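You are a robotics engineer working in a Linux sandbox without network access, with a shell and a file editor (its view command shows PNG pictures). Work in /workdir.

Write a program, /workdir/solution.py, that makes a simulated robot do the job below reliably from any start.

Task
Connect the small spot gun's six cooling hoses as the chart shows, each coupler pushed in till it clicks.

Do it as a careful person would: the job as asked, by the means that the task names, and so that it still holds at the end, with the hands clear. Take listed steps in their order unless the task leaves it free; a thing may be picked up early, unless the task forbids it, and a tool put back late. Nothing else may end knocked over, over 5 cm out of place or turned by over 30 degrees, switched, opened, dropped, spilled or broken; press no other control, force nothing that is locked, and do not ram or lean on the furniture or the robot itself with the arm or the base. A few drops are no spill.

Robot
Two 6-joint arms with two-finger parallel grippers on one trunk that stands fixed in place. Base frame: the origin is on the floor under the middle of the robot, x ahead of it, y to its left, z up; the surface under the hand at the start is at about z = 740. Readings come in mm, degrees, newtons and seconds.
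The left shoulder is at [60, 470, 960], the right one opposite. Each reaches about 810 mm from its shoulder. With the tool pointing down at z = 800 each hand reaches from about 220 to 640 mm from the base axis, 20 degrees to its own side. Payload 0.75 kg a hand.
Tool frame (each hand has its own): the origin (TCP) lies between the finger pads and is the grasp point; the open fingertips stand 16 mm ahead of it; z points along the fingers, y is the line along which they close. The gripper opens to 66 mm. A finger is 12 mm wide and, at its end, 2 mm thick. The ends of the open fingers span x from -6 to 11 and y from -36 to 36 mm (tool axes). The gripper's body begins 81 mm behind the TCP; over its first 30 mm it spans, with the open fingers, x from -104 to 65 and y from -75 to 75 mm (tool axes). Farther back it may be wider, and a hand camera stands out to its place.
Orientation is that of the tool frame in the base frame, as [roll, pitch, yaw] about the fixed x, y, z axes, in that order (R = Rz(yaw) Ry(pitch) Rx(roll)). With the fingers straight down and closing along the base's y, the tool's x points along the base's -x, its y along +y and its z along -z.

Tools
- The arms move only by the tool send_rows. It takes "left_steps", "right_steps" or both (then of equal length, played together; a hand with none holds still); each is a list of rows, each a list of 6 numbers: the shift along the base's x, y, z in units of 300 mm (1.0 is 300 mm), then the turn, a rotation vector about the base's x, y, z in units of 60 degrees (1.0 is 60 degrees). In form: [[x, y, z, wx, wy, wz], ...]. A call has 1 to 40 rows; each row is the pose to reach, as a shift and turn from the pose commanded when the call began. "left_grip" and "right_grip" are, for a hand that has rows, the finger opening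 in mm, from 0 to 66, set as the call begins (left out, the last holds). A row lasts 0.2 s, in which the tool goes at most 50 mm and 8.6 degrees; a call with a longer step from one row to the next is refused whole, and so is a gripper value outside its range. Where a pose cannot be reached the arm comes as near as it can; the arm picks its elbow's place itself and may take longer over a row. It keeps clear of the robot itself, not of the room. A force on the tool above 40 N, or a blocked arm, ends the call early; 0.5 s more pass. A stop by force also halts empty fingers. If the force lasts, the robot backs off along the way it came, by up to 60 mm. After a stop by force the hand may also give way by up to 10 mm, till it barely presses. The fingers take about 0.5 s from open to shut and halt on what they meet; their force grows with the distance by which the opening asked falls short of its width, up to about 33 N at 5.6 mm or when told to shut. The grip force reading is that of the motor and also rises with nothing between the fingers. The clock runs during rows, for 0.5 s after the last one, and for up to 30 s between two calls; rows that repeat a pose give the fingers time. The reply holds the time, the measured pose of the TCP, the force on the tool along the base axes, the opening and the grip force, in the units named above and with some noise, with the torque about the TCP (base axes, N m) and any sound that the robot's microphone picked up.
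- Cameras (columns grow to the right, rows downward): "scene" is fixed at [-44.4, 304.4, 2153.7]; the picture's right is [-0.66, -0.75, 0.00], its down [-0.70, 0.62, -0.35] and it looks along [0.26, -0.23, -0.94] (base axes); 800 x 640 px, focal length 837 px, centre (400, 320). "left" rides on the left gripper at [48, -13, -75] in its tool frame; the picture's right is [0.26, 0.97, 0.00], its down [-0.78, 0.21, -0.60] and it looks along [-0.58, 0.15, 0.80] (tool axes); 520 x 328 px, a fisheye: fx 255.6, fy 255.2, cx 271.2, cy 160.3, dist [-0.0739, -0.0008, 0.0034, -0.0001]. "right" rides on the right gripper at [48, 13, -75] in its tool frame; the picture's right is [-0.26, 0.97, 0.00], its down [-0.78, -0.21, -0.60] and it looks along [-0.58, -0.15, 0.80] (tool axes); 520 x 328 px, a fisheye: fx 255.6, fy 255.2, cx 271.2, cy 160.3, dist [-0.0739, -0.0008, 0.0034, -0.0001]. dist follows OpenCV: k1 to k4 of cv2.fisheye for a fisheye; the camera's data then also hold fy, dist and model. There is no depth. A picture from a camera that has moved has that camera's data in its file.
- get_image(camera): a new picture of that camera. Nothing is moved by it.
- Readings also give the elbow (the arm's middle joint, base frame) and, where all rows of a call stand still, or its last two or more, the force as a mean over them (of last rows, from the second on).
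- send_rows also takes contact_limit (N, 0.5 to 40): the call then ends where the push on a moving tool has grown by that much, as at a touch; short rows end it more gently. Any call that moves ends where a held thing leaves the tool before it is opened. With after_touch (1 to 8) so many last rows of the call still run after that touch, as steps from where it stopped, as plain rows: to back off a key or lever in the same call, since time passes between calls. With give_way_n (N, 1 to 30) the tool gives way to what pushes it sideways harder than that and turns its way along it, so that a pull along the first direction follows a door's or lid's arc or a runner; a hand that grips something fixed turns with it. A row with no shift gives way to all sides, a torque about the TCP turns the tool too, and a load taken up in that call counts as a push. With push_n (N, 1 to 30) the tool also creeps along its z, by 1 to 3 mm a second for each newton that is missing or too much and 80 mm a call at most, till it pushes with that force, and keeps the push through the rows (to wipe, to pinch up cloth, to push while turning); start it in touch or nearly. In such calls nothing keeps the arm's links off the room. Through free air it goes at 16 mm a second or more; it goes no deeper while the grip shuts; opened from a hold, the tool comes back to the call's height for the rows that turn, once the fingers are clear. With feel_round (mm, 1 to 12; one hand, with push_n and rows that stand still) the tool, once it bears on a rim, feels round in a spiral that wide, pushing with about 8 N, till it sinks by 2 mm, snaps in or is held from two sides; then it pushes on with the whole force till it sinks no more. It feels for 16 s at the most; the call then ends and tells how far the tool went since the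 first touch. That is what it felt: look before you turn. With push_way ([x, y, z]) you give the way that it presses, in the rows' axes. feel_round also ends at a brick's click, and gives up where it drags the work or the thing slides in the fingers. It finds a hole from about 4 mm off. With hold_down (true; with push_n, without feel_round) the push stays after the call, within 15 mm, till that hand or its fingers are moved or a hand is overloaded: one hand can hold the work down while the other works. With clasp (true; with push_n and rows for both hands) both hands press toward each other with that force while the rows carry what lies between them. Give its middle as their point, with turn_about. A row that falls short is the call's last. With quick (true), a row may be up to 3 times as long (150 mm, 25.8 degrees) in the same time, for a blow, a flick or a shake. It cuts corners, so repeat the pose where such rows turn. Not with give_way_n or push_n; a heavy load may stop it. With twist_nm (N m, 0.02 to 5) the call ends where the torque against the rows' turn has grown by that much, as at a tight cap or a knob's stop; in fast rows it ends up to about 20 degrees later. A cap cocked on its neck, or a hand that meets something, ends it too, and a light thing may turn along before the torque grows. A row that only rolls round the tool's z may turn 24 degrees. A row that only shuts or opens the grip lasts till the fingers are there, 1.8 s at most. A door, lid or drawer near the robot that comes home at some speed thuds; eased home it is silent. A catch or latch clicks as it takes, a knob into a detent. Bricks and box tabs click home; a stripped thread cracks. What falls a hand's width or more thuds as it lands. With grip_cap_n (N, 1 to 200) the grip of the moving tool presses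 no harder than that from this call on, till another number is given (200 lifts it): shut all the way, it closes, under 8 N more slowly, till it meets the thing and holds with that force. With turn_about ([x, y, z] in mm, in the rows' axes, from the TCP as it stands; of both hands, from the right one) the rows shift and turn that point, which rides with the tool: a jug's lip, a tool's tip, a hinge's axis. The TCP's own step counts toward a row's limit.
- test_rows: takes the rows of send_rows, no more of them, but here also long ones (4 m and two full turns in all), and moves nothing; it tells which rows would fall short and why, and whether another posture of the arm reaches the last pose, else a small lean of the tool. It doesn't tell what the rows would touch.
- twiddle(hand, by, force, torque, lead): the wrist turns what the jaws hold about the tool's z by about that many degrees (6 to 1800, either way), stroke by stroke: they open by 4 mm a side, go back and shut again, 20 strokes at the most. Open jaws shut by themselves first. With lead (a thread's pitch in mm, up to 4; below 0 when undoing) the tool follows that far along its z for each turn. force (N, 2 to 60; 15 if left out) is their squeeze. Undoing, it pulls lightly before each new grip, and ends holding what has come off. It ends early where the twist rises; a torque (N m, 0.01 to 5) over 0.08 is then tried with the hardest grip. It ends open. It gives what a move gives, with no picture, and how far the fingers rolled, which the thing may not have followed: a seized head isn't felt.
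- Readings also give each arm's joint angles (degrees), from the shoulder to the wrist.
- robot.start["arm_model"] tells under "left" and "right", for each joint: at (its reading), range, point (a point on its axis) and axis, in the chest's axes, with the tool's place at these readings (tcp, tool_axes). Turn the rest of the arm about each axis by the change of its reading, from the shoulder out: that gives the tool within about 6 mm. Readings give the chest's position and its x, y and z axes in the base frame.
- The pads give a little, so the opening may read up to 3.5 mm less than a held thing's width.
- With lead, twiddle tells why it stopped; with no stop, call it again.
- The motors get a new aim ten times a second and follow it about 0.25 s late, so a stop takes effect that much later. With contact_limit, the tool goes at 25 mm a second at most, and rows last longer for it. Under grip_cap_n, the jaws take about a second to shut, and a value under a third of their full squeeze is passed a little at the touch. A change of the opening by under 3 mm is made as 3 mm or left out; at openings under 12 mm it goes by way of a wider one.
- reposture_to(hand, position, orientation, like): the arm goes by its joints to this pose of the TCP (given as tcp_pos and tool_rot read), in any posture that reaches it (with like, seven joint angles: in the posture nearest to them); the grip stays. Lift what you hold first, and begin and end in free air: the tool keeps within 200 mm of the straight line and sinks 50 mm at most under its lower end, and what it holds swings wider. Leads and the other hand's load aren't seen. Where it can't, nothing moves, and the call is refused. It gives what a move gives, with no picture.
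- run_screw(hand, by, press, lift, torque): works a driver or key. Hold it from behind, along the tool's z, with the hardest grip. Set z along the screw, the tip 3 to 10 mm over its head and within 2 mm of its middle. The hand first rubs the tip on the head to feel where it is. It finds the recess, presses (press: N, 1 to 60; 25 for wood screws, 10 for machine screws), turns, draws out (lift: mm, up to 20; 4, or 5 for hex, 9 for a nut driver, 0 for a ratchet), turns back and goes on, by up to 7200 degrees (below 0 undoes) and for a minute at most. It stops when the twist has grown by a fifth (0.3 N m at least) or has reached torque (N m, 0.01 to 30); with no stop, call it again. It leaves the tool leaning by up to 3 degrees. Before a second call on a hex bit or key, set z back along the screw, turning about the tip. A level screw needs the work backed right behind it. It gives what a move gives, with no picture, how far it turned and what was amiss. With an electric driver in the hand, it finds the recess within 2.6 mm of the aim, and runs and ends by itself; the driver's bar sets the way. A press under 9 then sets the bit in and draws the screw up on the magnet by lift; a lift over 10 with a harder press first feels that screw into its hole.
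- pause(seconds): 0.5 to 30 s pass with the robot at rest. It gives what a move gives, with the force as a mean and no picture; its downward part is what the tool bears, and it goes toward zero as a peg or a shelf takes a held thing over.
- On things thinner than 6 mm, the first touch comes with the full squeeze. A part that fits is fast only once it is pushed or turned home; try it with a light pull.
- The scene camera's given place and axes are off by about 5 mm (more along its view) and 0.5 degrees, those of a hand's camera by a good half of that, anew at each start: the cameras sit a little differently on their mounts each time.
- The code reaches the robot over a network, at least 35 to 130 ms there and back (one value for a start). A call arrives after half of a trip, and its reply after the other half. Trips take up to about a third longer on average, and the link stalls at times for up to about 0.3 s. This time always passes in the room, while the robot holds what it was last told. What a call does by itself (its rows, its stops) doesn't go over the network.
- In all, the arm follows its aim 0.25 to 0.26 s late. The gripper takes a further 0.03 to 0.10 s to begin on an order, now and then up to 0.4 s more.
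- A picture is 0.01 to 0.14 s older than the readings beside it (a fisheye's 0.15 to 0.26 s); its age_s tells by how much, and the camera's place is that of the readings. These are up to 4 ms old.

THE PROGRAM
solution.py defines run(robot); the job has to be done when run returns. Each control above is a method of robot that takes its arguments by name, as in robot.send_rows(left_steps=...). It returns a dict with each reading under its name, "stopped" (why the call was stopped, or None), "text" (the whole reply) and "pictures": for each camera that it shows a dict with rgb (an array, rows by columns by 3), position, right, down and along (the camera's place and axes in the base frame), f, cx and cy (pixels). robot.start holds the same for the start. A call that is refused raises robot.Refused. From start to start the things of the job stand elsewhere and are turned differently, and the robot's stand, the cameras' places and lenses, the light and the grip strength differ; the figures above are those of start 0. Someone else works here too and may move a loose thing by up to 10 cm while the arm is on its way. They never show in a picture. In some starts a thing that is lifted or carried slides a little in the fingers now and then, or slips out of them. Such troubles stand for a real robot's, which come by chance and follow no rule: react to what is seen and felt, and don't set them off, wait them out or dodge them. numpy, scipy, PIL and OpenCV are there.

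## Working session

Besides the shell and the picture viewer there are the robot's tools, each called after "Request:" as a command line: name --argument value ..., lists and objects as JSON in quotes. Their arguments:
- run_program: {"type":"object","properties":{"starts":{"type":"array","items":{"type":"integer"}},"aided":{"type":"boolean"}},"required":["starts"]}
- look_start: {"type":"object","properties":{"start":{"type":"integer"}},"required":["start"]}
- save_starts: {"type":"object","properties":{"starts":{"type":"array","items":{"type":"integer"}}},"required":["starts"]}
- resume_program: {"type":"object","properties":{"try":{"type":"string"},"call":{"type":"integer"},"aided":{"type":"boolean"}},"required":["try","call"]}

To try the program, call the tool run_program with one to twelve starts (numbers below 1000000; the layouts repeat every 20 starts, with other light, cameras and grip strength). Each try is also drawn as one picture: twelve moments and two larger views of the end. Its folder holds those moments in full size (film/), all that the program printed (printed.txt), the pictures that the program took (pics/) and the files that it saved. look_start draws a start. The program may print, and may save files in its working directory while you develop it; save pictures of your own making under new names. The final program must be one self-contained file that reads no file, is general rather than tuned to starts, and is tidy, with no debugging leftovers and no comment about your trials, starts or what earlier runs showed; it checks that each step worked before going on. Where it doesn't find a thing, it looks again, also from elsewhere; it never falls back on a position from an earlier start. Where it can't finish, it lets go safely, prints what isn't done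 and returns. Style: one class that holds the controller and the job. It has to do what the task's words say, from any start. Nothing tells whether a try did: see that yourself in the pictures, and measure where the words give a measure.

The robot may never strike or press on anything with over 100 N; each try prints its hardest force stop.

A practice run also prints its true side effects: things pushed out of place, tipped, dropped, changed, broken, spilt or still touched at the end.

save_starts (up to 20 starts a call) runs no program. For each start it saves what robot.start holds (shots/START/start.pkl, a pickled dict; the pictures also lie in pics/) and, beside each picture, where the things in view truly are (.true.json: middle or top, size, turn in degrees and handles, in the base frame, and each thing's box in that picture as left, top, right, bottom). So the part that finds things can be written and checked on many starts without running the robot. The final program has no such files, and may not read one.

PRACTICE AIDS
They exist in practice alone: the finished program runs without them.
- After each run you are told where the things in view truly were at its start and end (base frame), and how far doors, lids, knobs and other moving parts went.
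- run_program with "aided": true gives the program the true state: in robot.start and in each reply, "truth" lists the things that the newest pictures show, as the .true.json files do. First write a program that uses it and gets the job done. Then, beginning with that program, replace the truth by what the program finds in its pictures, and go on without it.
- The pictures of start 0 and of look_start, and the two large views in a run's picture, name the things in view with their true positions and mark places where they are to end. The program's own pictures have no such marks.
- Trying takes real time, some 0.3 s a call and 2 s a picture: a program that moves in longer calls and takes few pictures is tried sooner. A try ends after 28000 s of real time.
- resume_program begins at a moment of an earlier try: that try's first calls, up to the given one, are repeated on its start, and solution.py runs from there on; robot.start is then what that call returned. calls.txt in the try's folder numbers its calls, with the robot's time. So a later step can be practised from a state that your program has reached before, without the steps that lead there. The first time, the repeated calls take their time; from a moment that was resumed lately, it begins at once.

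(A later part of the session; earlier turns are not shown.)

View /workdir/v/m.png

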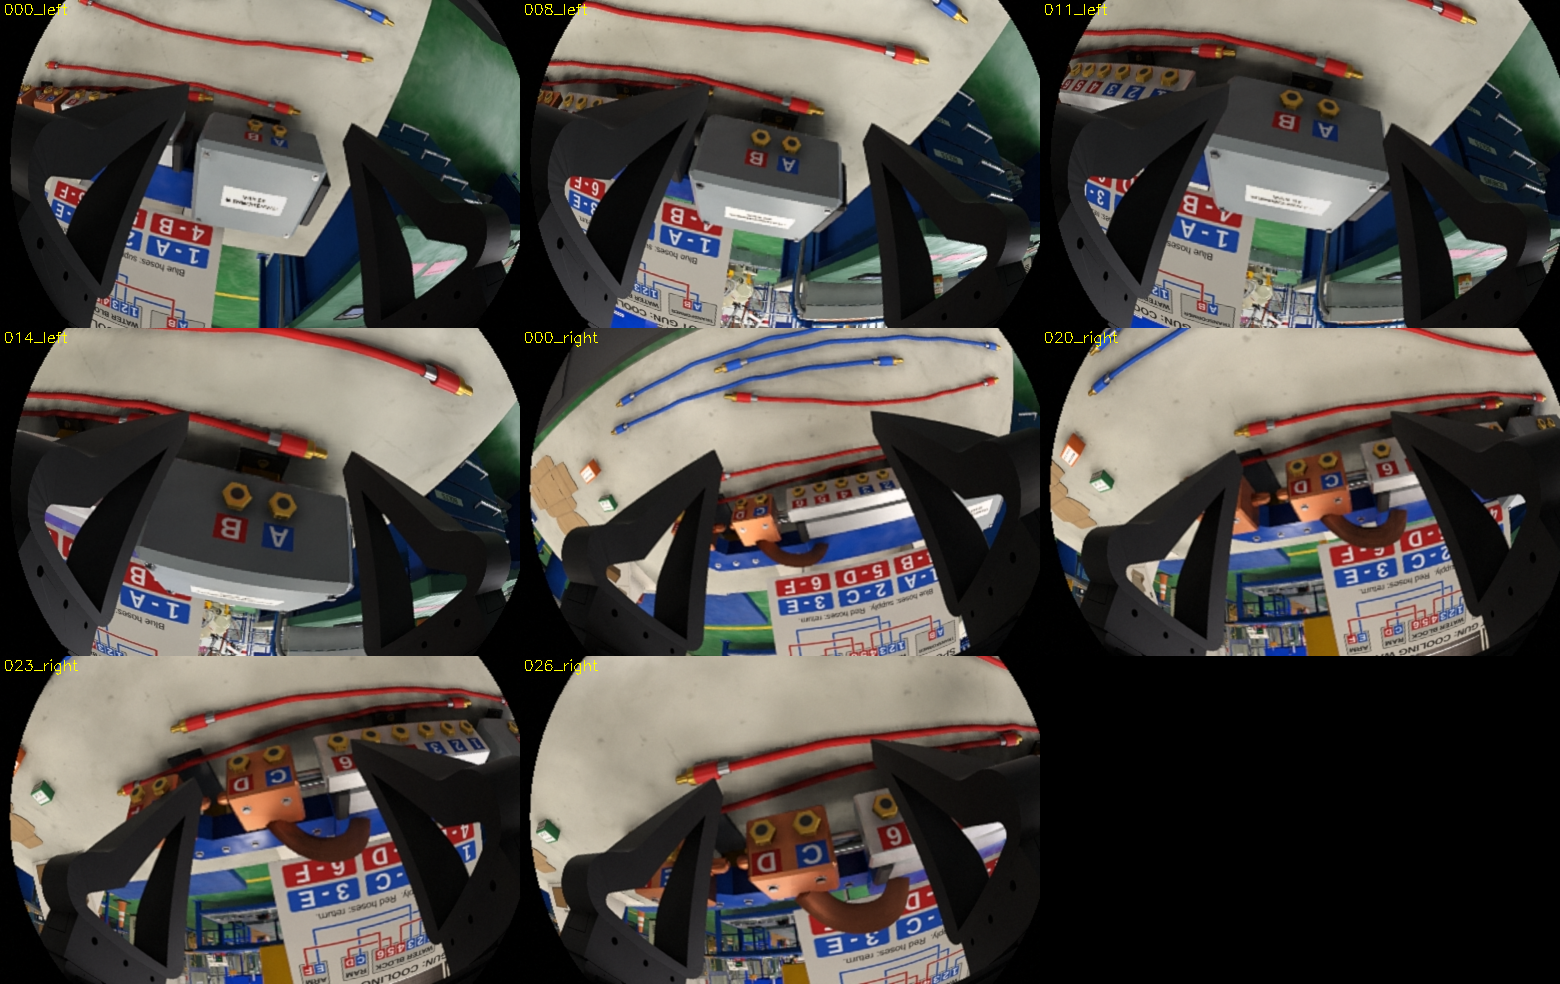

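```bash
cd /workdir; ls; sed -n 1,330p main.py
```

```text
B.pkl
Gs.pkl
__pycache__
ba.py
ba2.py
build.py
dbg.py
debug_tail.py
dev.py
fr.py
fr2.py
fr3.py
geo.py
kin.py
main.py
main_v1.py
main_v2.py
mont.py
obs.pkl
pics
plot.py
runs
scene.py
sdbg.py
shots
sim1.py
sim2.py
sim3.py
simdraw.py
sol_018.py
sol_dev.py
solution.py
start0
summ.py
t1.py
t10.py
t11.py
t12.py
t13.py
t14.py
t15.py
t16.py
t17.py
t18.py
t19.py
t2.py
t20.py
t3.py
t4.py
t5.py
t6.py
t7.py
t8.py
t9.py
tmp
v
vis.py
"""Connects the spot gun's six cooling hoses as its chart shows.

The scene camera finds the gun and traces the hoses. One coupler at a time is then picked up and
pushed into its socket, guided by the camera of the hand that holds it. Lengths are in mm, angles in
degrees, and poses are 4 x 4 matrices in the base frame.
"""
import itertools
from collections import namedtuple

import cv2
import numpy as np
from numpy.linalg import inv, norm
from scipy.spatial.distance import cdist
from scipy.spatial.transform import Rotation as Rot

EX, EY, EZ = np.eye(3)
HANDS = ('left', 'right')

# The chart: the two sockets of each hose, the left one first.
CHART = {'blue': ['A1', '2C', '3E'], 'red': ['B4', '5D', '6F']}
COLOUR = {name: colour for colour, pairs in CHART.items() for name in ''.join(pairs)}
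PARTNER = {a: b for pairs in CHART.values() for pair in pairs for a, b in (pair, pair[::-1])}

# The gun's frame lies in the mouth of socket 1, with x into the socket and z up.
SOCKET_Y = dict(zip('AB123456CDEF', (166, 130, 0, -36, -72, -108, -144, -180, -245, -281, -374, -410)))
BORE_RADIUS, LABEL = 4.9, np.array([7.5, 0, 25.2])
GUN_BLOCKS = [((2, 130), (45, 256), (-60, 80)), ((2, 130), (-430, 45), (-60, 42)), ((70, 130), (-430, 45), (42, 85))]
TABLE_EDGE_X, TABLE_EDGE_Y = -297, 359
TABLE_Z, HOSE_Z, LYING_Z, SOCKET_Z, CARRY_Z, TRAVEL_Z = 740, 744.5, 748.5, 802, 852, 930

# A coupler's frame lies in the middle of its body, with x toward its tip. Parts: from, to, radius, surface.
NOTHING, TINT, BRASS, STEEL = range(4)
COUPLER = [(-31, -25, 4.5, TINT), (-25, -15, 5.6, STEEL), (-15, 7, 8.5, TINT), (7, 14, 8.5, BRASS),
           (14, 15, 8.2, TINT), (15, 29, 4.0, BRASS)]
TIP, SEATED, STUB, HOSE_LENGTH, TRACE_STEP = 29, -15, 27, 446, 5

# A finger's end as its camera sees it, and the room that the gripper takes up (tool frame, y from the opening).
FINGER_RIDGE, FINGER_TIP, FINGER_HEEL, FINGER_BACK = np.array(
    [[10.0, 9.1, 6.8], [8.3, .8, 19.4], [-1.7, .3, 18.1], [-8.7, 2.3, -.9]])
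GRIPPER_BOXES = np.array([[(-4, 9), (-40, 4), (12, 19.4)], [(-9, 11), (-40, 12), (-2, 12)],
                          [(-15, 20), (-40, 22), (-20, -2)], [(-25, 45), (-40, 36), (-62, -20)],
                          [(-40, 70), (-40, 62), (-200, -62)], [(-104, 0), (-40, 15), (-200, -81)]])
LOOK_OPENING, GRASP_OPENING = 44, 26

# Pushes on a coupler in newtons, each with the depth that its tip must have reached before.
PUSHES = [(1, -9), (4, -9), (8, 1), (13, 6), (30, 7), (13, 7), (38, 7), (13, 7), (46, 7)]

UPPER_ARM, FOREARM, HAND_LENGTH = 305.9, 300, 200
TOOL_IN_WRIST = np.column_stack([-EZ, EY, EX])
DEAD_BAND = np.array([.14, 1.0, .33, .1, .22, .1])
STIFFNESS = np.array([220, 265, 227, 110, 110, 110])  # N m per radian

CHANNELS = {'red': (1, -2, .3), 'blue': (-.7, -.6, 1), 'brass': (.2, .8, -1), 'light': (.33, .33, .33)}

End = namedtuple('End', 'pose score socket')
Hose = namedtuple('Hose', 'colour path ends')
Edges = namedtuple('Edges', 'points along brighter channels')
Grasp = namedtuple('Grasp', 'cost hand colour thing behind held way_out')
Plan = namedtuple('Plan', 'cost grasp socket goal')


# Geometry

def unit(v):
    return v / np.maximum(norm(v, axis=-1, keepdims=True), 1e-12)


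def turn(rotvec):
    return Rot.from_rotvec(rotvec, degrees=True).as_matrix()


def rotvec(R):
    return Rot.from_matrix(R[..., :3, :3]).as_rotvec(degrees=True)


def pose(position=(0, 0, 0), rotation=np.eye(3)):
    T = np.tile(np.eye(4), np.shape(position)[:-1] + (1, 1))
    T[..., :3, :3], T[..., :3, 3] = rotation, position
    return T


def level_pose(position, yaw):
    return pose(position, turn(yaw * EZ))


def apply(T, points):
    return np.asarray(points, float) @ T[:3, :3].T + T[:3, 3]


def heading(yaw, pitch=0):
    yaw, pitch = np.broadcast_arrays(np.radians(yaw), np.radians(pitch))
    return np.stack([np.cos(yaw) * np.cos(pitch), np.sin(yaw) * np.cos(pitch), np.sin(pitch)], -1)


def bearing(v):
    return np.degrees(np.arctan2(v[..., 1], v[..., 0]))


def wrap(angle):
    return (angle + 180) % 360 - 180


def lattice(*axes):
    return np.stack(np.meshgrid(*axes, indexing='ij'), -1).reshape(-1, len(axes)).astype(float)


def span(reach, step):
    return np.arange(-round(reach / step), round(reach / step) + 1) * step


# Arms

def joints_at(shoulder, T):
    """Waist, upper arm, elbow and the three wrist angles that put the tool at T."""
    wrist = T[..., :3, 3] - HAND_LENGTH * T[..., :3, 2] - shoulder
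    reach = norm(wrist, axis=-1)
    slope = np.degrees(np.arcsin(wrist[..., 2] / reach))
    up, down = (np.degrees(np.arccos(np.clip((a * a + reach ** 2 - b * b) / (2 * a * reach), -1, 1)))
                for a, b in ((UPPER_ARM, FOREARM), (FOREARM, UPPER_ARM)))
    forearm = Rot.from_euler('ZY', np.stack([bearing(wrist), down - slope], -1), degrees=True)
    hand = (forearm.inv() * Rot.from_matrix(T[..., :3, :3] @ TOOL_IN_WRIST.T)).as_euler('XYX', degrees=True)
    return np.concatenate([np.stack([bearing(wrist), slope + up, up + down], -1), hand], -1)


def tool_at(shoulder, q):
    waist, upper, lower = q[..., 0], q[..., 1], q[..., 1] - q[..., 2]
    forearm = Rot.from_euler('ZY', np.stack([waist, -lower], -1), degrees=True)
    R = (forearm * Rot.from_euler('XYX', q[..., 3:], degrees=True)).as_matrix() @ TOOL_IN_WRIST
    wrist = shoulder + UPPER_ARM * heading(waist, upper) + FOREARM * heading(waist, lower)
    return pose(wrist + HAND_LENGTH * R[..., 2], R)


def tool_yaw(shoulder, T):
    """The tool's yaw, counted through the range of the wrist."""
    waist = bearing(T[:3, 3] - HAND_LENGTH * T[:3, 2] - shoulder)
    return waist + wrap(bearing(T[:3, 1]) - 90 - waist)


def route(shoulder, poses, stride=28):
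    """Closely spaced tool poses on the straight lines from the first pose through the others."""
    legs = []
    for A, B in zip(poses, poses[1:]):
        spin = (tool_yaw(shoulder, B) - tool_yaw(shoulder, A)) * EZ
        rest, shift = rotvec(turn(-spin) @ B[:3, :3] @ A[:3, :3].T), (B - A)[:3, 3]
        count = int(max(norm(shift) / stride, (norm(spin) + norm(rest)) / 5)) + 1
        k = np.arange(1, count + 1)[:, None] / count
        legs.append(pose(A[:3, 3] + k * shift, turn(k * spin) @ turn(k * rest) @ A[:3, :3]))
    return np.concatenate(legs)


def strain(shoulder, poses):
    """Cost of going through the poses: it grows near the arm's limits and is infinite beyond them."""
    q = joints_at(shoulder, route(shoulder, poses))
    lift, elbow, pitch = q[:, 1].min(), q[:, 2].min(), q[:, 4].min()
    if (lift < 10.5 or elbow < 20 or pitch < 10 or (abs(q) > [120, 175, 160, 120, 121, 168]).any()
            or (abs(np.diff(q, axis=0)) > 40).any()):
        return np.inf
    return .4 * max(40 - elbow, 0) + .3 * max(25 - pitch, 0)


def holding(tilt, radius=8.5):
    """Pose of the tool in the frame of the thing that it holds, leaning back over the hose by tilt."""
    R = turn(-tilt * EY) @ np.diag([-1, 1, -1])
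    return pose([-4.5, 0, -7.3 if radius > 5 else -5] - R @ (FINGER_TIP * [1, 0, 1]), R)


def hovering(tool):
    return tool @ pose([12, 0, -50])


def raised(T, height):
    return pose([T[0, 3], T[1, 3], max(T[2, 3], height)], T[:3, :3])


def clearance(tool, opening, balls):
    """Least distance between the gripper and the balls (x, y, z, radius)."""
    p = apply(inv(tool), balls[:, :3])
    p[:, 1] = abs(p[:, 1]) - opening / 2
    out = np.maximum(GRIPPER_BOXES[..., 0] - p[:, None], p[:, None] - GRIPPER_BOXES[..., 1])
    distance = norm(np.maximum(out, 0), axis=-1) + np.minimum(out.max(-1), 0)
    return (distance.min(1) - balls[:, 3]).min(initial=np.inf)


# Pictures

def pixels(pic, points):
    x, y, z = np.moveaxis((points - pic['position']) @ np.transpose([pic['right'], pic['down'], pic['along']]), -1, 0)
    if pic.get('model') == 'fisheye':
        r = np.maximum(np.hypot(x, y), 1e-9)
        t = np.arctan2(r, z)
        scale = t * np.polyval([*pic['dist'][::-1], 1], t * t) / r
    else:
        scale = 1 / np.maximum(z, 1e-6)
    return np.stack([pic['f'] * x * scale + pic['cx'], pic.get('fy', pic['f']) * y * scale + pic['cy']], -1)


def in_picture(pic, uv):
    return ((uv > 1) & (uv < np.array(pic['rgb'].shape[1::-1]) - 2)).all(-1)


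def sample(image, uv):
    flat = uv.reshape(-1, 2).astype(np.float32)
    padded = np.concatenate([flat, np.zeros((512 - len(flat) % 512, 2), np.float32)]).reshape(-1, 512, 2)
    values = cv2.remap(image, padded, None, cv2.INTER_LINEAR, borderMode=cv2.BORDER_REPLICATE)
    return values.reshape((-1,) + image.shape[2:])[:len(flat)].reshape(uv.shape[:-1] + image.shape[2:])


def colour_maps(pic):
    """How red, blue, brassy and dark each pixel is (0 to 1), with the table taken as white."""
    if 'maps' not in pic:
        rgb = pic['rgb'].astype(np.float32)
        uv = pixels(pic, lattice(np.arange(200, 520, 5), np.arange(-500, 500, 5), [TABLE_Z]))
        table = sample(rgb, uv[in_picture(pic, uv)])
        white = np.median(table[table.min(1) >= .7 * np.percentile(table.min(1), 85)], 0)
        r, g, b = np.moveaxis(rgb / white, -1, 0)
        maps = dict(red=(r - g - abs(g - b)) / .65, blue=(b - np.maximum(r, g)) / .52,
                    brass=(np.minimum(r, g) - b - np.maximum(r - g - .25, 0)) / .35,
                    dark=(.45 - np.maximum.reduce([r, g, b])) / .1)
        pic['maps'] = {name: np.clip(m, 0, 1) for name, m in maps.items()}
    return pic['maps']


def seen(pic, name, points):
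    """A colour map's values where the picture shows these points."""
    uv = pixels(pic, points)
    return sample(colour_maps(pic)[name], uv) * in_picture(pic, uv)


# The scene camera's view

def find_gun(pic):
    """Pose of the gun by its row of sockets and labels, and how well these fit."""
    def scores(places):
        total = 0
        for name, offset in SOCKET_Y.items():
            at = np.column_stack([places[:, :2], np.full(len(places), SOCKET_Z)]) + offset * heading(places[:, 2] + 90)
            for shift, weight in (((0, -7, 0), 1), ((0, 7, 0), 1), ((3, 0, 10), 1), ((0, 0, -8), 1),
                                  ((0, -18, 0), -2), ((0, 18, 0), -2)):
                total = total + weight * seen(pic, 'brass', at + shift)
            total = total + sum(seen(pic, COLOUR[name], at + LABEL + side * EY) for side in (-8, 8))
        return total / (4 * len(SOCKET_Y))

    coarse = lattice(np.arange(400, 660, 4), np.arange(-100, 350, 4), span(9, 1.5))
    fine = coarse[scores(coarse).argmax()] + lattice(span(5, .5), span(4, .5), span(1.5, .25))
    score = scores(fine)
    x, y, yaw = fine[score.argmax()]
    return level_pose([x, y, SOCKET_Z], yaw), score.max()


def socket_pose(gun, name):
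    return gun @ pose(SOCKET_Y[name] * EY)


def blank_gun(pic, gun):
    """Clears the gun out of the colour maps, and adds maps of all that may hide a hose."""
    maps = colour_maps(pic)
    cover = np.zeros_like(maps['red'])
    for ys, top in (((45, 250), 80), ((-428, 45), 42)):
        corners = pixels(pic, apply(gun, np.vstack([lattice([0], ys, [-12]), lattice([8, 400], ys, [-20, top])])))
        cv2.fillConvexPoly(cover, cv2.convexHull(corners.round().astype(np.int32)), 1)
    for name in ('red', 'blue', 'brass'):
        maps[name] *= 1 - cover
    for colour, other in itertools.permutations(CHART):
        maps['over ' + colour] = cv2.dilate(np.maximum.reduce([cover, maps[other], maps['brass'], maps['dark']]),
                                            np.ones((3, 3)))


def coupler_scores(pic, colour, places):
    """How well a lying coupler fits at each (x, y, yaw)."""
    centre = np.column_stack([places[:, :2], np.full(len(places), LYING_Z)])
    axis, side = heading(places[:, 2]), heading(places[:, 2] + 90)

    def mean(name, along, across):
        return np.mean([seen(pic, name, centre + s * axis + t * side) for s in along for t in across], 0)

    body = mean(colour, (-12, -4, 3), (-6, 0, 6)) - .3 * mean(colour, (-10, 0), (-12, 12))
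    brass = (mean('brass', (11,), (-5, 0, 5)) + 2 * mean('brass', (19, 25), (-1.5, 1.5))) / 3
    neck = mean(colour, (-30, -35), (-2, 2)) - mean(colour, (-21, -19), (-2, 2))
    return np.minimum(.4 * body + .35 * brass + .25 * neck, 2 * np.minimum(body, brass))


def find_couplers(pic, colour, seated):
    """What looks like a lying coupler of that colour, apart from the seated ones."""
    spots = lattice(np.arange(130, 660, 2.5), np.arange(-620, 620, 2.5), [LYING_Z])
    spots = spots[seen(pic, colour, spots) > .5]
    around = np.vstack([radius * heading(np.arange(0, 360, 15)) for radius in (11, 22)])
    spots = spots[seen(pic, 'brass', spots[:, None] + around).max(1) > .35]
    for end in seated:
        spots = spots[norm(pixels(pic, spots) - pixels(pic, end.pose[:3, 3]), axis=1) > 7]
    places = np.column_stack([np.repeat(spots[:, :2], 36, 0), np.tile(np.arange(0, 360, 10), len(spots))])
    scores, found = coupler_scores(pic, colour, places), []
    while len(found) < 9 - len(seated) and scores.max(initial=0) > .4:
        near = places[scores.argmax()] + lattice(span(2, .5), span(2, .5), span(9, 1.5))
        fine = coupler_scores(pic, colour, near)
        x, y, yaw = near[fine.argmax()]
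        found.append(End(level_pose([x, y, LYING_Z], yaw), fine.max(), None))
        scores[norm(places[:, :2] - (x, y), axis=1) < 13] = 0
    return found


def hose_height(distance):
    """Height of a hose at that distance from a seated coupler."""
    k = min(max(distance, 0) / 170, 1)
    return SOCKET_Z - (SOCKET_Z - HOSE_Z) * k * k * (3 - 2 * k)


def follow(pic, colour, start, goals):
    """The best course of a hose from one end to each goal, and (under None) to anywhere: cost and points."""
    turns = np.array([-22, -13, -7, -3, 0, 3, 7, 13, 22])
    from_socket, to_socket = bool(start.socket), any(goal.socket for goal in goals)
    slack = 4 + 7 * (from_socket + to_socket)
    at, yaw = apply(start.pose, [-STUB * EX]), bearing(-start.pose[None, :3, 0])
    cost, bend = np.zeros(1), np.zeros(1)
    trail, best = [(at, [0])], {}

    def keep(key, totals, tail):
        i = totals.argmin()
        total, points = totals[i], list(tail)
        if total < best.get(key, [np.inf])[0]:
            for layer, parents in trail[::-1]:
                points.append(layer[i])
                i = parents[i]
            best[key] = total, np.array(points[::-1])

    for length in range(TRACE_STEP, HOSE_LENGTH + 4 * slack, TRACE_STEP):
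        z = hose_height(min(length if from_socket else np.inf, HOSE_LENGTH - length if to_socket else np.inf))
        parent, change = np.repeat(np.arange(len(at)), len(turns)), np.tile(turns, len(at))
        yaw = yaw[parent] + change
        at = at[parent] + heading(yaw) * np.sqrt(TRACE_STEP ** 2 - (z - at[0, 2]) ** 2)
        at[:, 2] = z
```

```bash
cd /workdir; sed -n 330,680p main.py
```

```text
        at[:, 2] = z
        cut = seen(pic, colour, at + np.array([-7, -2.2, 2.2, 7])[:, None, None] * heading(yaw + 90))
        ridge = (cut[1] + cut[2]) / 4 + np.maximum(cut[1] - cut[0], cut[2] - cut[3]) / 2
        misfit = 1 - np.maximum(ridge, .5 * seen(pic, 'over ' + colour, at))
        cost = cost[parent] + 2 * misfit ** 2 + (change / 16) ** 2 + ((change - bend[parent]) / 12) ** 2
        order = np.argsort(cost)
        cells = np.column_stack([at[order, :2] / 1.5, yaw[order] / 4]).astype(int) @ [1, 10 ** 4, 10 ** 8]
        alive = order[np.sort(np.unique(cells, return_index=True)[1])[:600]]
        at, yaw, cost, bend = at[alive], yaw[alive], cost[alive], .6 * bend[parent[alive]] + .4 * change[alive]
        trail.append((at, parent[alive]))
        if abs(length - HOSE_LENGTH) < TRACE_STEP / 2 and not to_socket:
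            keep(None, cost, [])
        for k, goal in enumerate(goals if length > HOSE_LENGTH - 4 * slack else []):
            along, aside, _ = apply(inv(goal.pose), at).T
            short, skew = -STUB - along, 1 - heading(yaw) @ goal.pose[:3, 0]
            totals = (cost * HOSE_LENGTH / length + (aside / 2.5) ** 2 + 20 * skew
                      + ((length + short - HOSE_LENGTH) / slack) ** 2)
            keep(k, np.where((abs(short - 3) < 5) & (abs(aside) < 8), totals, np.inf), [])
    return best


def trace_hoses(pic, colour, gun, plugged):
    """The likeliest ways to read the picture as the hoses of that colour, best first: cost and hoses."""
    ends = [End(socket_pose(gun, name) @ pose(SEATED * EX), 1, name) for name in plugged if COLOUR[name] == colour]
    seated = set(range(len(ends)))
    ends += find_couplers(pic, colour, ends)
    options = []
    for i, end in enumerate(ends):
        later = set(range(i + 1, len(ends)))
        if end.socket and PARTNER[end.socket] in plugged:
            later = {j for j in later if ends[j].socket == PARTNER[end.socket]}
            if not later:
                continue
        else:
            later -= seated
        later = sorted(later)
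        for k, (cost, path) in follow(pic, colour, end, [ends[j] for j in later]).items():
            joined = [i] if k is None else [i, later[k]]
            options.append((cost - sum(30 * (ends[j].score - .4) for j in joined), joined, path))
    options = sorted(options, key=lambda option: option[0])[:40]
    cells = [set(path[:, :2] // 6 @ [1, 1000]) for *_, path in options]
    readings = []
    for count in range(len(CHART[colour]) + 1):
        for chosen in itertools.combinations(range(len(options)), count):
            used = [j for k in chosen for j in options[k][1]]
            if len(set(used)) == len(used):
                shared = sum(len(cells[k]) for k in chosen) - len(set().union(*(cells[k] for k in chosen)))
                missing = 60 * (len(CHART[colour]) - count) + 100 * len(seated - set(used))
                readings.append((sum(options[k][0] for k in chosen) + .3 * shared + missing, chosen))
    return [(total, [Hose(colour, options[k][2], [ends[j] for j in options[k][1]]) for k in chosen])
            for total, chosen in sorted(readings)[:30]]


def hose_balls(hose):
    """A hose and its couplers as balls (x, y, z, radius), in their order along it."""
    def coupler(end):
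        return [[*apply(end.pose, s * EX), radius] for s, radius in
                ((26, 4), (19, 4), (10, 8.5), (3, 8.5), (-4, 8.5), (-11, 8.5), (-20, 5.6))]

    balls = coupler(hose.ends[0]) + [[*point, 4.5] for point in hose.path]
    return np.array(balls + (coupler(hose.ends[1])[::-1] if hose.ends[1:] else []))


# The hand cameras' view

def register(scene, pic, centre, offset):
    """The offset from the scene picture's frame to a hand picture's around a point, and how well they match."""
    def patch(picture, middle, reach):
        spots = middle + lattice(span(reach, 2), span(reach, 2), [0])
        shown = in_picture(picture, pixels(picture, spots)) * (1 - seen(picture, 'dark', spots))
        maps = np.stack([seen(picture, name, spots) for name in ('red', 'blue', 'brass')] + [shown], -1)
        return cv2.GaussianBlur(maps.reshape(reach + 1, reach + 1, 4).astype(np.float32), (0, 0), 1.3)

    def overlay(a, b):
        return cv2.matchTemplate(np.ascontiguousarray(a), np.ascontiguousarray(b), cv2.TM_CCORR)

    near, far = patch(pic, centre + offset, 84), patch(scene, centre, 60)
    bell = np.exp(-.5 * (span(60, 2) / 30) ** 2).astype(np.float32)
    weighted = far[..., :3] * np.outer(bell, bell)[..., None]
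    match = 2 * overlay(near[..., :3], weighted) / (
        overlay((near[..., :3] ** 2).sum(-1), np.outer(bell, bell))
        + overlay(near[..., 3], (far[..., :3] * weighted).sum(-1)) + 15)
    shifts = lattice(span(24, 2), span(24, 2), [0])
    best = (match.ravel() - (norm(shifts, axis=1) / 60) ** 2).argmax()
    return offset + shifts[best], match.ravel()[best]


def coupler_surface(eye, targets, margin=0):
    """What of a coupler the rays from eye through the targets meet first (the coupler's frame)."""
    d = targets - eye
    a, b = np.maximum((d[:, 1:] ** 2).sum(1), 1e-12), d[:, 1:] @ eye[1:]
    forward = np.where(abs(d[:, 0]) < 1e-9, 1e-9, d[:, 0])
    nearest, met = np.full(len(d), np.inf), np.full(len(d), NOTHING)
    for start, stop, radius, surface in COUPLER:
        square = b * b - a * (eye[1:] @ eye[1:] - (radius + margin) ** 2)
        root = np.sqrt(np.maximum(square, 0))
        faces = np.array([start - margin - eye[0], stop + margin - eye[0]])[:, None] / forward
        enter, leave = np.maximum((-b - root) / a, faces.min(0)), np.minimum((-b + root) / a, faces.max(0))
        hit = (square > 0) & (enter < leave) & (enter < nearest)
        nearest[hit], met[hit] = enter[hit], surface
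    return met


def radial(angle):
    return np.roll(heading(angle), 1, -1)


def flanks(eye, start, stop, radius):
    """Points on the two outlines of a cylinder along x, as seen from eye."""
    facing, spread = bearing(eye[1:]), np.degrees(np.arccos(min(radius / norm(eye[1:]), 1)))
    along = np.arange(start + 1, stop - .5, 1.5)[:, None] * EX
    return np.vstack([along + radius * radial(facing + side * spread) for side in (-1, 1)])


def coupler_edges(eye, colour):
    sides = np.vstack([flanks(eye, *part[:3]) for part in COUPLER[1:]])
    rims = np.vstack([s * EX + radius * radial(np.linspace(0, 360, int(radius * 4.5), endpoint=False)) for s, radius in
                      ((-25, 4.5), (-25, 5.6), (-15, 5.6), (-15, 8.5), (7, 8.5), (14, 8.5), (28.5, 3.8))])
    points, along = np.vstack([sides, rims]), np.vstack([np.tile(EX, (len(sides), 1)), unit(np.cross(EX, rims))])
    across = unit(np.cross(along, points - eye))
    met = [coupler_surface(eye, points + k * across) for k in (-.9, -.15, .15, .9)]
    tint, brass = ((met[2] == surface) * 1 - (met[1] == surface) for surface in (TINT, BRASS))
    side = np.where(tint != 0, tint, brass)
    keep = (met[0] == met[1]) & (met[2] == met[3]) & (side != 0)
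    return Edges(points[keep], along[keep], (across * side[:, None])[keep], np.where(tint != 0, colour, 'brass')[keep])


def hose_edges(eye, colour):
    points = flanks(eye, -14, 14, 4.5)
    return Edges(points, np.tile(EX, (len(points), 1)), points * [0, -1, -1], np.full(len(points), colour))


def finger_edges(opening):
    rows = [((a + k * (b - a) + opening / 2 * EY) * mirror, unit(b - a) * mirror, np.multiply(out, mirror), 'light')
            for mirror in ([1, 1, 1], [1, -1, 1])
            for a, b, out, count in ((FINGER_TIP, FINGER_RIDGE, [1, 0, 1], 10), (FINGER_TIP, FINGER_HEEL, [0, -1, 1], 6),
                                     (FINGER_HEEL, FINGER_BACK, [-1, -1, 0], 10))
            for k in np.linspace(.15, .85, count)]
    return Edges(*map(np.array, zip(*rows)))


def socket_edges(name, plugged, reach):
    """Outlines of the labels and of the empty bores within reach of a socket, in that socket's frame."""
    rows = []
    for other, y in SOCKET_Y.items():
        centre = (y - SOCKET_Y[name]) * EY
        if norm(centre) <= reach:
            if other not in plugged:
                rows += [(centre + BORE_RADIUS * out, np.cross(EX, out), out, 'brass')
                         for out in radial(np.arange(0, 360, 18))]
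            rows += [(centre + LABEL + side * half * out + k * run, run, -side * out, COLOUR[other])
                     for out, run, half, length in ((EY, EZ, 12, 8), (EZ, EY, 10, 10))
                     for side in (-1, 1) for k in np.linspace(-length, length, 7)]
    return Edges(*map(np.array, zip(*rows)))


def edge_pixels(pic, T, edges):
    """Pixels of the edge points, and the normals there toward the brighter side."""
    uv = pixels(pic, apply(T, edges.points))
    normal = unit(pixels(pic, apply(T, edges.points + .1 * edges.along)) - uv)[:, ::-1] * [1, -1]
    side = ((pixels(pic, apply(T, edges.points + .1 * edges.brighter)) - uv) * normal).sum(1)
    return uv, normal * np.sign(side)[:, None]


def edge_rises(pic, edges, uv, normal, blur):
    """How much each edge's channel rises across it, with the edges at the pixels uv (..., edges, 2)."""
    rises = np.zeros(uv.shape[:-1], np.float32)
    for name in set(edges.channels):
        if (name, blur) not in pic:
            pic[name, blur] = cv2.GaussianBlur(pic['rgb'].astype(np.float32) @ np.float32(CHANNELS[name]), (0, 0), blur)
        these = edges.channels == name
        at, step = uv[..., these, :], max(blur, 1) * normal[these]
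        rises[..., these] = sample(pic[name, blur], at + step) - sample(pic[name, blur], at - step)
    return rises * in_picture(pic, uv)


def search(pic, T, edges, doubt):
    """The pose near T, by random trials, at which the edges fit best; doubt is T's error along and about its axes."""
    rng, moves = np.random.default_rng(0), np.zeros((1, 6))
    edges = Edges(*(part[::1 + len(part) // 110] for part in edges))
    normal = edge_pixels(pic, T, edges)[1]
    for spread, blur, count in ((1, 4, 4000), (.35, 2.5, 1500), (.15, 1.5, 1000)):
        moves = rng.choice(moves, count) + spread * rng.normal(size=(count, 6)) * doubt
        points = edges.points @ turn(moves[:, 3:]).transpose(0, 2, 1) + moves[:, None, :3]
        score = np.tanh(edge_rises(pic, edges, pixels(pic, apply(T, points)), normal, blur) / 40).sum(1)
        moves = moves[np.argsort(.3 * ((moves / doubt) ** 2).sum(1) - score)[:30]]
    return T @ pose(moves[0, :3], turn(moves[0, 3:]))


def fit(pic, guess, outline, doubt):
    """A thing's pose near the guess, its edges, and how well the picture bears out each of them (0 to 1)."""
    doubt = np.array(doubt, float)
    T = search(pic, guess, outline(guess), doubt)
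    for reach in (4, 3, 2, 1.5, 1.5):
        edges = outline(T)
        uv, normal = edge_pixels(pic, T, edges)
        offsets = span(reach + .5, .25)
        rises = edge_rises(pic, edges, uv + offsets[:, None, None] * normal, normal, .7)
        peak = np.clip(rises.argmax(0), 1, len(offsets) - 2)
        a, b, c = (rises[peak + k, np.arange(len(uv))] for k in (-1, 0, 1))
        found = offsets[peak] + .25 * np.clip((a - c) / np.minimum(2 * (a - 2 * b + c), -1e-3), -.5, .5)
        weight = np.clip((b - 6) / 14, 0, 1) * (peak == rises.argmax(0))
        nudged = (pixels(pic, apply(T @ pose(e[:3], turn(e[3:])), edges.points)) for e in .01 * np.eye(6))
        J = np.column_stack([((moved - uv) * normal).sum(1) / .01 for moved in nudged])
        off, step = np.r_[(inv(guess) @ T)[:3, 3], rotvec(inv(guess) @ T)], np.zeros(6)
        for scale in (reach, reach / 2, reach / 3, reach / 3):
            w = weight / (1 + ((found - J @ step) / scale) ** 2) ** 2
            step = np.linalg.solve(J.T @ (J * w[:, None]) + np.diag(doubt ** -2), J.T @ (w * found) - off / doubt ** 2)
        T = T @ pose(step[:3], turn(step[3:]))
    return T, edges, weight * (abs(found - J @ step) < .9)


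def fit_thing(pic, guess, colour, on_hose, doubt):
    """Pose of a coupler or of a stretch of hose, and the share of its outline that is seen."""
    edges_from = hose_edges if on_hose else coupler_edges
    T, edges, support = fit(pic, guess, lambda T: edges_from(apply(inv(T), pic['position']), colour), doubt)
    DEBUG_FIT(pic, T, edges, support)  #D
    return T, support.mean()


def fit_socket(pic, guess, name, plugged, coupler, doubt, reach=170):
    """Pose of a socket, seen past the held coupler (if any), and the number of edge points that bear it out."""
    edges = socket_edges(name, plugged, reach)

    def outline(T):
        shown = in_picture(pic, pixels(pic, apply(T, edges.points)))
        if coupler is not None:
            points = apply(inv(coupler) @ T, edges.points)
            shown &= coupler_surface(apply(inv(coupler), pic['position']), points, 1) == NOTHING
        return Edges(*(part[shown] for part in edges))

    T, used, support = fit(pic, guess, outline, doubt)
    DEBUG_FIT(pic, T, used, support)  #D
    return T, support.sum()


class HoseFitter:
    """Controls the arms and does the job."""

    def __init__(self, robot):
        self.robot, self.reading = robot, robot.start
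        chest = np.array(robot.start['chest position'])
        self.shoulder = {hand: chest + robot.start['arm_model'][hand]['point'][1] for hand in HANDS}
        self.command = {hand: self.read_pose(hand) for hand in HANDS}
        self.side = {hand: np.zeros(6) for hand in HANDS}  # where each joint stands in its dead band, -1 to 1
        self.skew = {hand: pose() for hand in HANDS}  # from the tool's axes as they are read to the true ones
        self.camera_shift = {hand: np.zeros(3) for hand in HANDS}  # in the tool's frame
        self.offset = {hand: np.zeros(3) for hand in HANDS}  # from the scene camera's frame to the hand's
        self.gun_offset, self.gun_skew = {}, {}  # offset and skew as last seen at the sockets
        self.gun = self.gun_balls = self.scene = None
        self.hoses, self.plugged, self.failures = [], [], []
        self.in_doubt, self.shifts = False, 0

    # Moving

    def read_pose(self, hand):
        angles = self.reading[hand + '_tool_rot']
        return pose(self.reading[hand + '_tcp_pos'], Rot.from_euler('xyz', angles, degrees=True).as_matrix())

    def tool(self, hand):
        return self.read_pose(hand) @ self.skew[hand]

    def joints(self, hand, tool):
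        return joints_at(self.shoulder[hand], tool @ inv(self.skew[hand]))

    def sag(self, hand):
        """How far each joint's command lies ahead of the joint, friction apart."""
        lead = joints_at(self.shoulder[hand], self.command[hand]) - self.joints(hand, self.tool(hand))
        return wrap(lead) - self.side[hand] * DEAD_BAND

    def send(self, hand, poses, opening=None, **options):
        """Commands the poses as rows; tells whether they all ran."""
        if opening is not None:
            options[hand + '_grip'] = opening
        for first in range(0, len(poses), 40):
            rows, origin = poses[first:first + 40], self.command[hand]
            steps = np.hstack([(rows - origin)[:, :3, 3] / 300, rotvec(rows @ inv(origin)) / 60])
            self.reading = self.robot.send_rows(**{hand + '_steps': steps.tolist()}, **options)
            self.command[hand] = rows[-1]
            DEBUG_SEND(self, hand)  #D
            if self.reading['stopped'] or 'out of reach' in self.reading['text']:
                self.command[hand], self.side[hand] = self.read_pose(hand), np.zeros(6)
                return False
        return True

    def go(self, hand, *poses, opening=None, gain=1, stride=28):
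        """Moves the tool through the poses, leading each joint across the dead band of its friction."""
        start = previous = self.joints(hand, self.tool(hand))
        side, sag, aims = self.side[hand], self.sag(hand), []
        for q in self.joints(hand, route(self.shoulder[hand], [self.tool(hand), *poses], stride)):
            side = side + (np.sign(q - previous) - side) * np.minimum(abs(q - previous) / .1, 1)
            kept = np.exp(-(abs(q - start).max() / 30) ** 2)
            aims.append(start + gain * (q - start) + kept * sag + side * DEAD_BAND)
            previous = q
        self.side[hand] = side
        return self.send(hand, tool_at(self.shoulder[hand], np.array(aims + aims[-1:] * (1 + (len(aims) > 3)))), opening)

    def grip(self, hand, opening, **options):
        self.send(hand, np.array([self.command[hand]] * 2), opening, **options)
        return self.reading[hand + '_width']

    def press(self, hand, tool, held, sag, force):
        """Aims at that pose of the tool and pushes with that force along the axis of the held coupler."""
        shoulder, coupler, q = self.shoulder[hand], tool @ inv(held), self.joints(hand, tool)
        nudged = tool_at(shoulder, q + .01 * np.eye(6)) @ self.skew[hand] @ inv(held)
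        levers = (inv(coupler) @ nudged)[:, 0, 3] / np.radians(.01) / 1000
        self.side[hand] = np.sign(force) * np.tanh((self.joints(hand, coupler @ pose(3 * EX) @ held) - q) / .1)
        goal = tool_at(shoulder, q + sag + self.side[hand] * DEAD_BAND + np.degrees(force * levers / STIFFNESS))
        return self.send(hand, np.array([*route(shoulder, [self.command[hand], goal], 48 if force else 12), goal]))

    def parking(self, hand):
        return pose(self.shoulder[hand] * [1, 1.15, 1] + [140, 0, 90], np.diag([-1, 1, -1]))

    def park(self, hand):
        for _ in range(3):
            if self.go(hand, raised(self.tool(hand), TRAVEL_Z), self.parking(hand)):
                break

    def let_go(self, hand):
        self.grip(hand, GRASP_OPENING - 1)
        self.go(hand, self.tool(hand) @ pose(-40 * EZ), stride=15)

    # Looking

    def picture(self, camera):
        pic = dict(self.robot.get_image(camera=camera)['pictures'][camera])
        pic['position'] = np.array(pic['position'], float)
        if camera in HANDS:
            fix = self.tool(camera) @ pose(self.camera_shift[camera]) @ inv(self.read_pose(camera))
            pic.update({axis: fix[:3, :3] @ pic[axis] for axis in ('right', 'down', 'along')})
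            pic['position'] = apply(fix, pic['position'])
        return pic

    def true_up(self, hand, name, socket):
        """Turns the tool's axes so that a socket that the hand has seen is square with the gun; returns that socket."""
        tool = self.tool(hand)
        fix = pose(tool[:3, 3], self.gun[:3, :3] @ socket[:3, :3].T) @ pose(-tool[:3, 3])
        self.skew[hand] = self.gun_skew[hand] = inv(self.read_pose(hand)) @ fix @ tool
        self.gun_offset[hand] = (fix @ socket - socket_pose(self.gun, name))[:3, 3]
        return fix @ socket

    def locate_gun(self):
        for _ in range(3):
            gun, score = find_gun(self.picture('scene'))
            print('gun', gun[:3, 3], bearing(gun[:3, 0]), score)  #D
            if score > .4:
                faces = [lattice(*(np.linspace(a, b, int((b - a) / 9) + 2) for a, b in block)) for block in GUN_BLOCKS]
                points = np.vstack([p[((p == p.min(0)) | (p == p.max(0))).any(1)] for p in faces])
                self.gun, self.gun_balls = gun, np.column_stack([apply(gun, points), np.zeros(len(points))])
                return True
        return False
```

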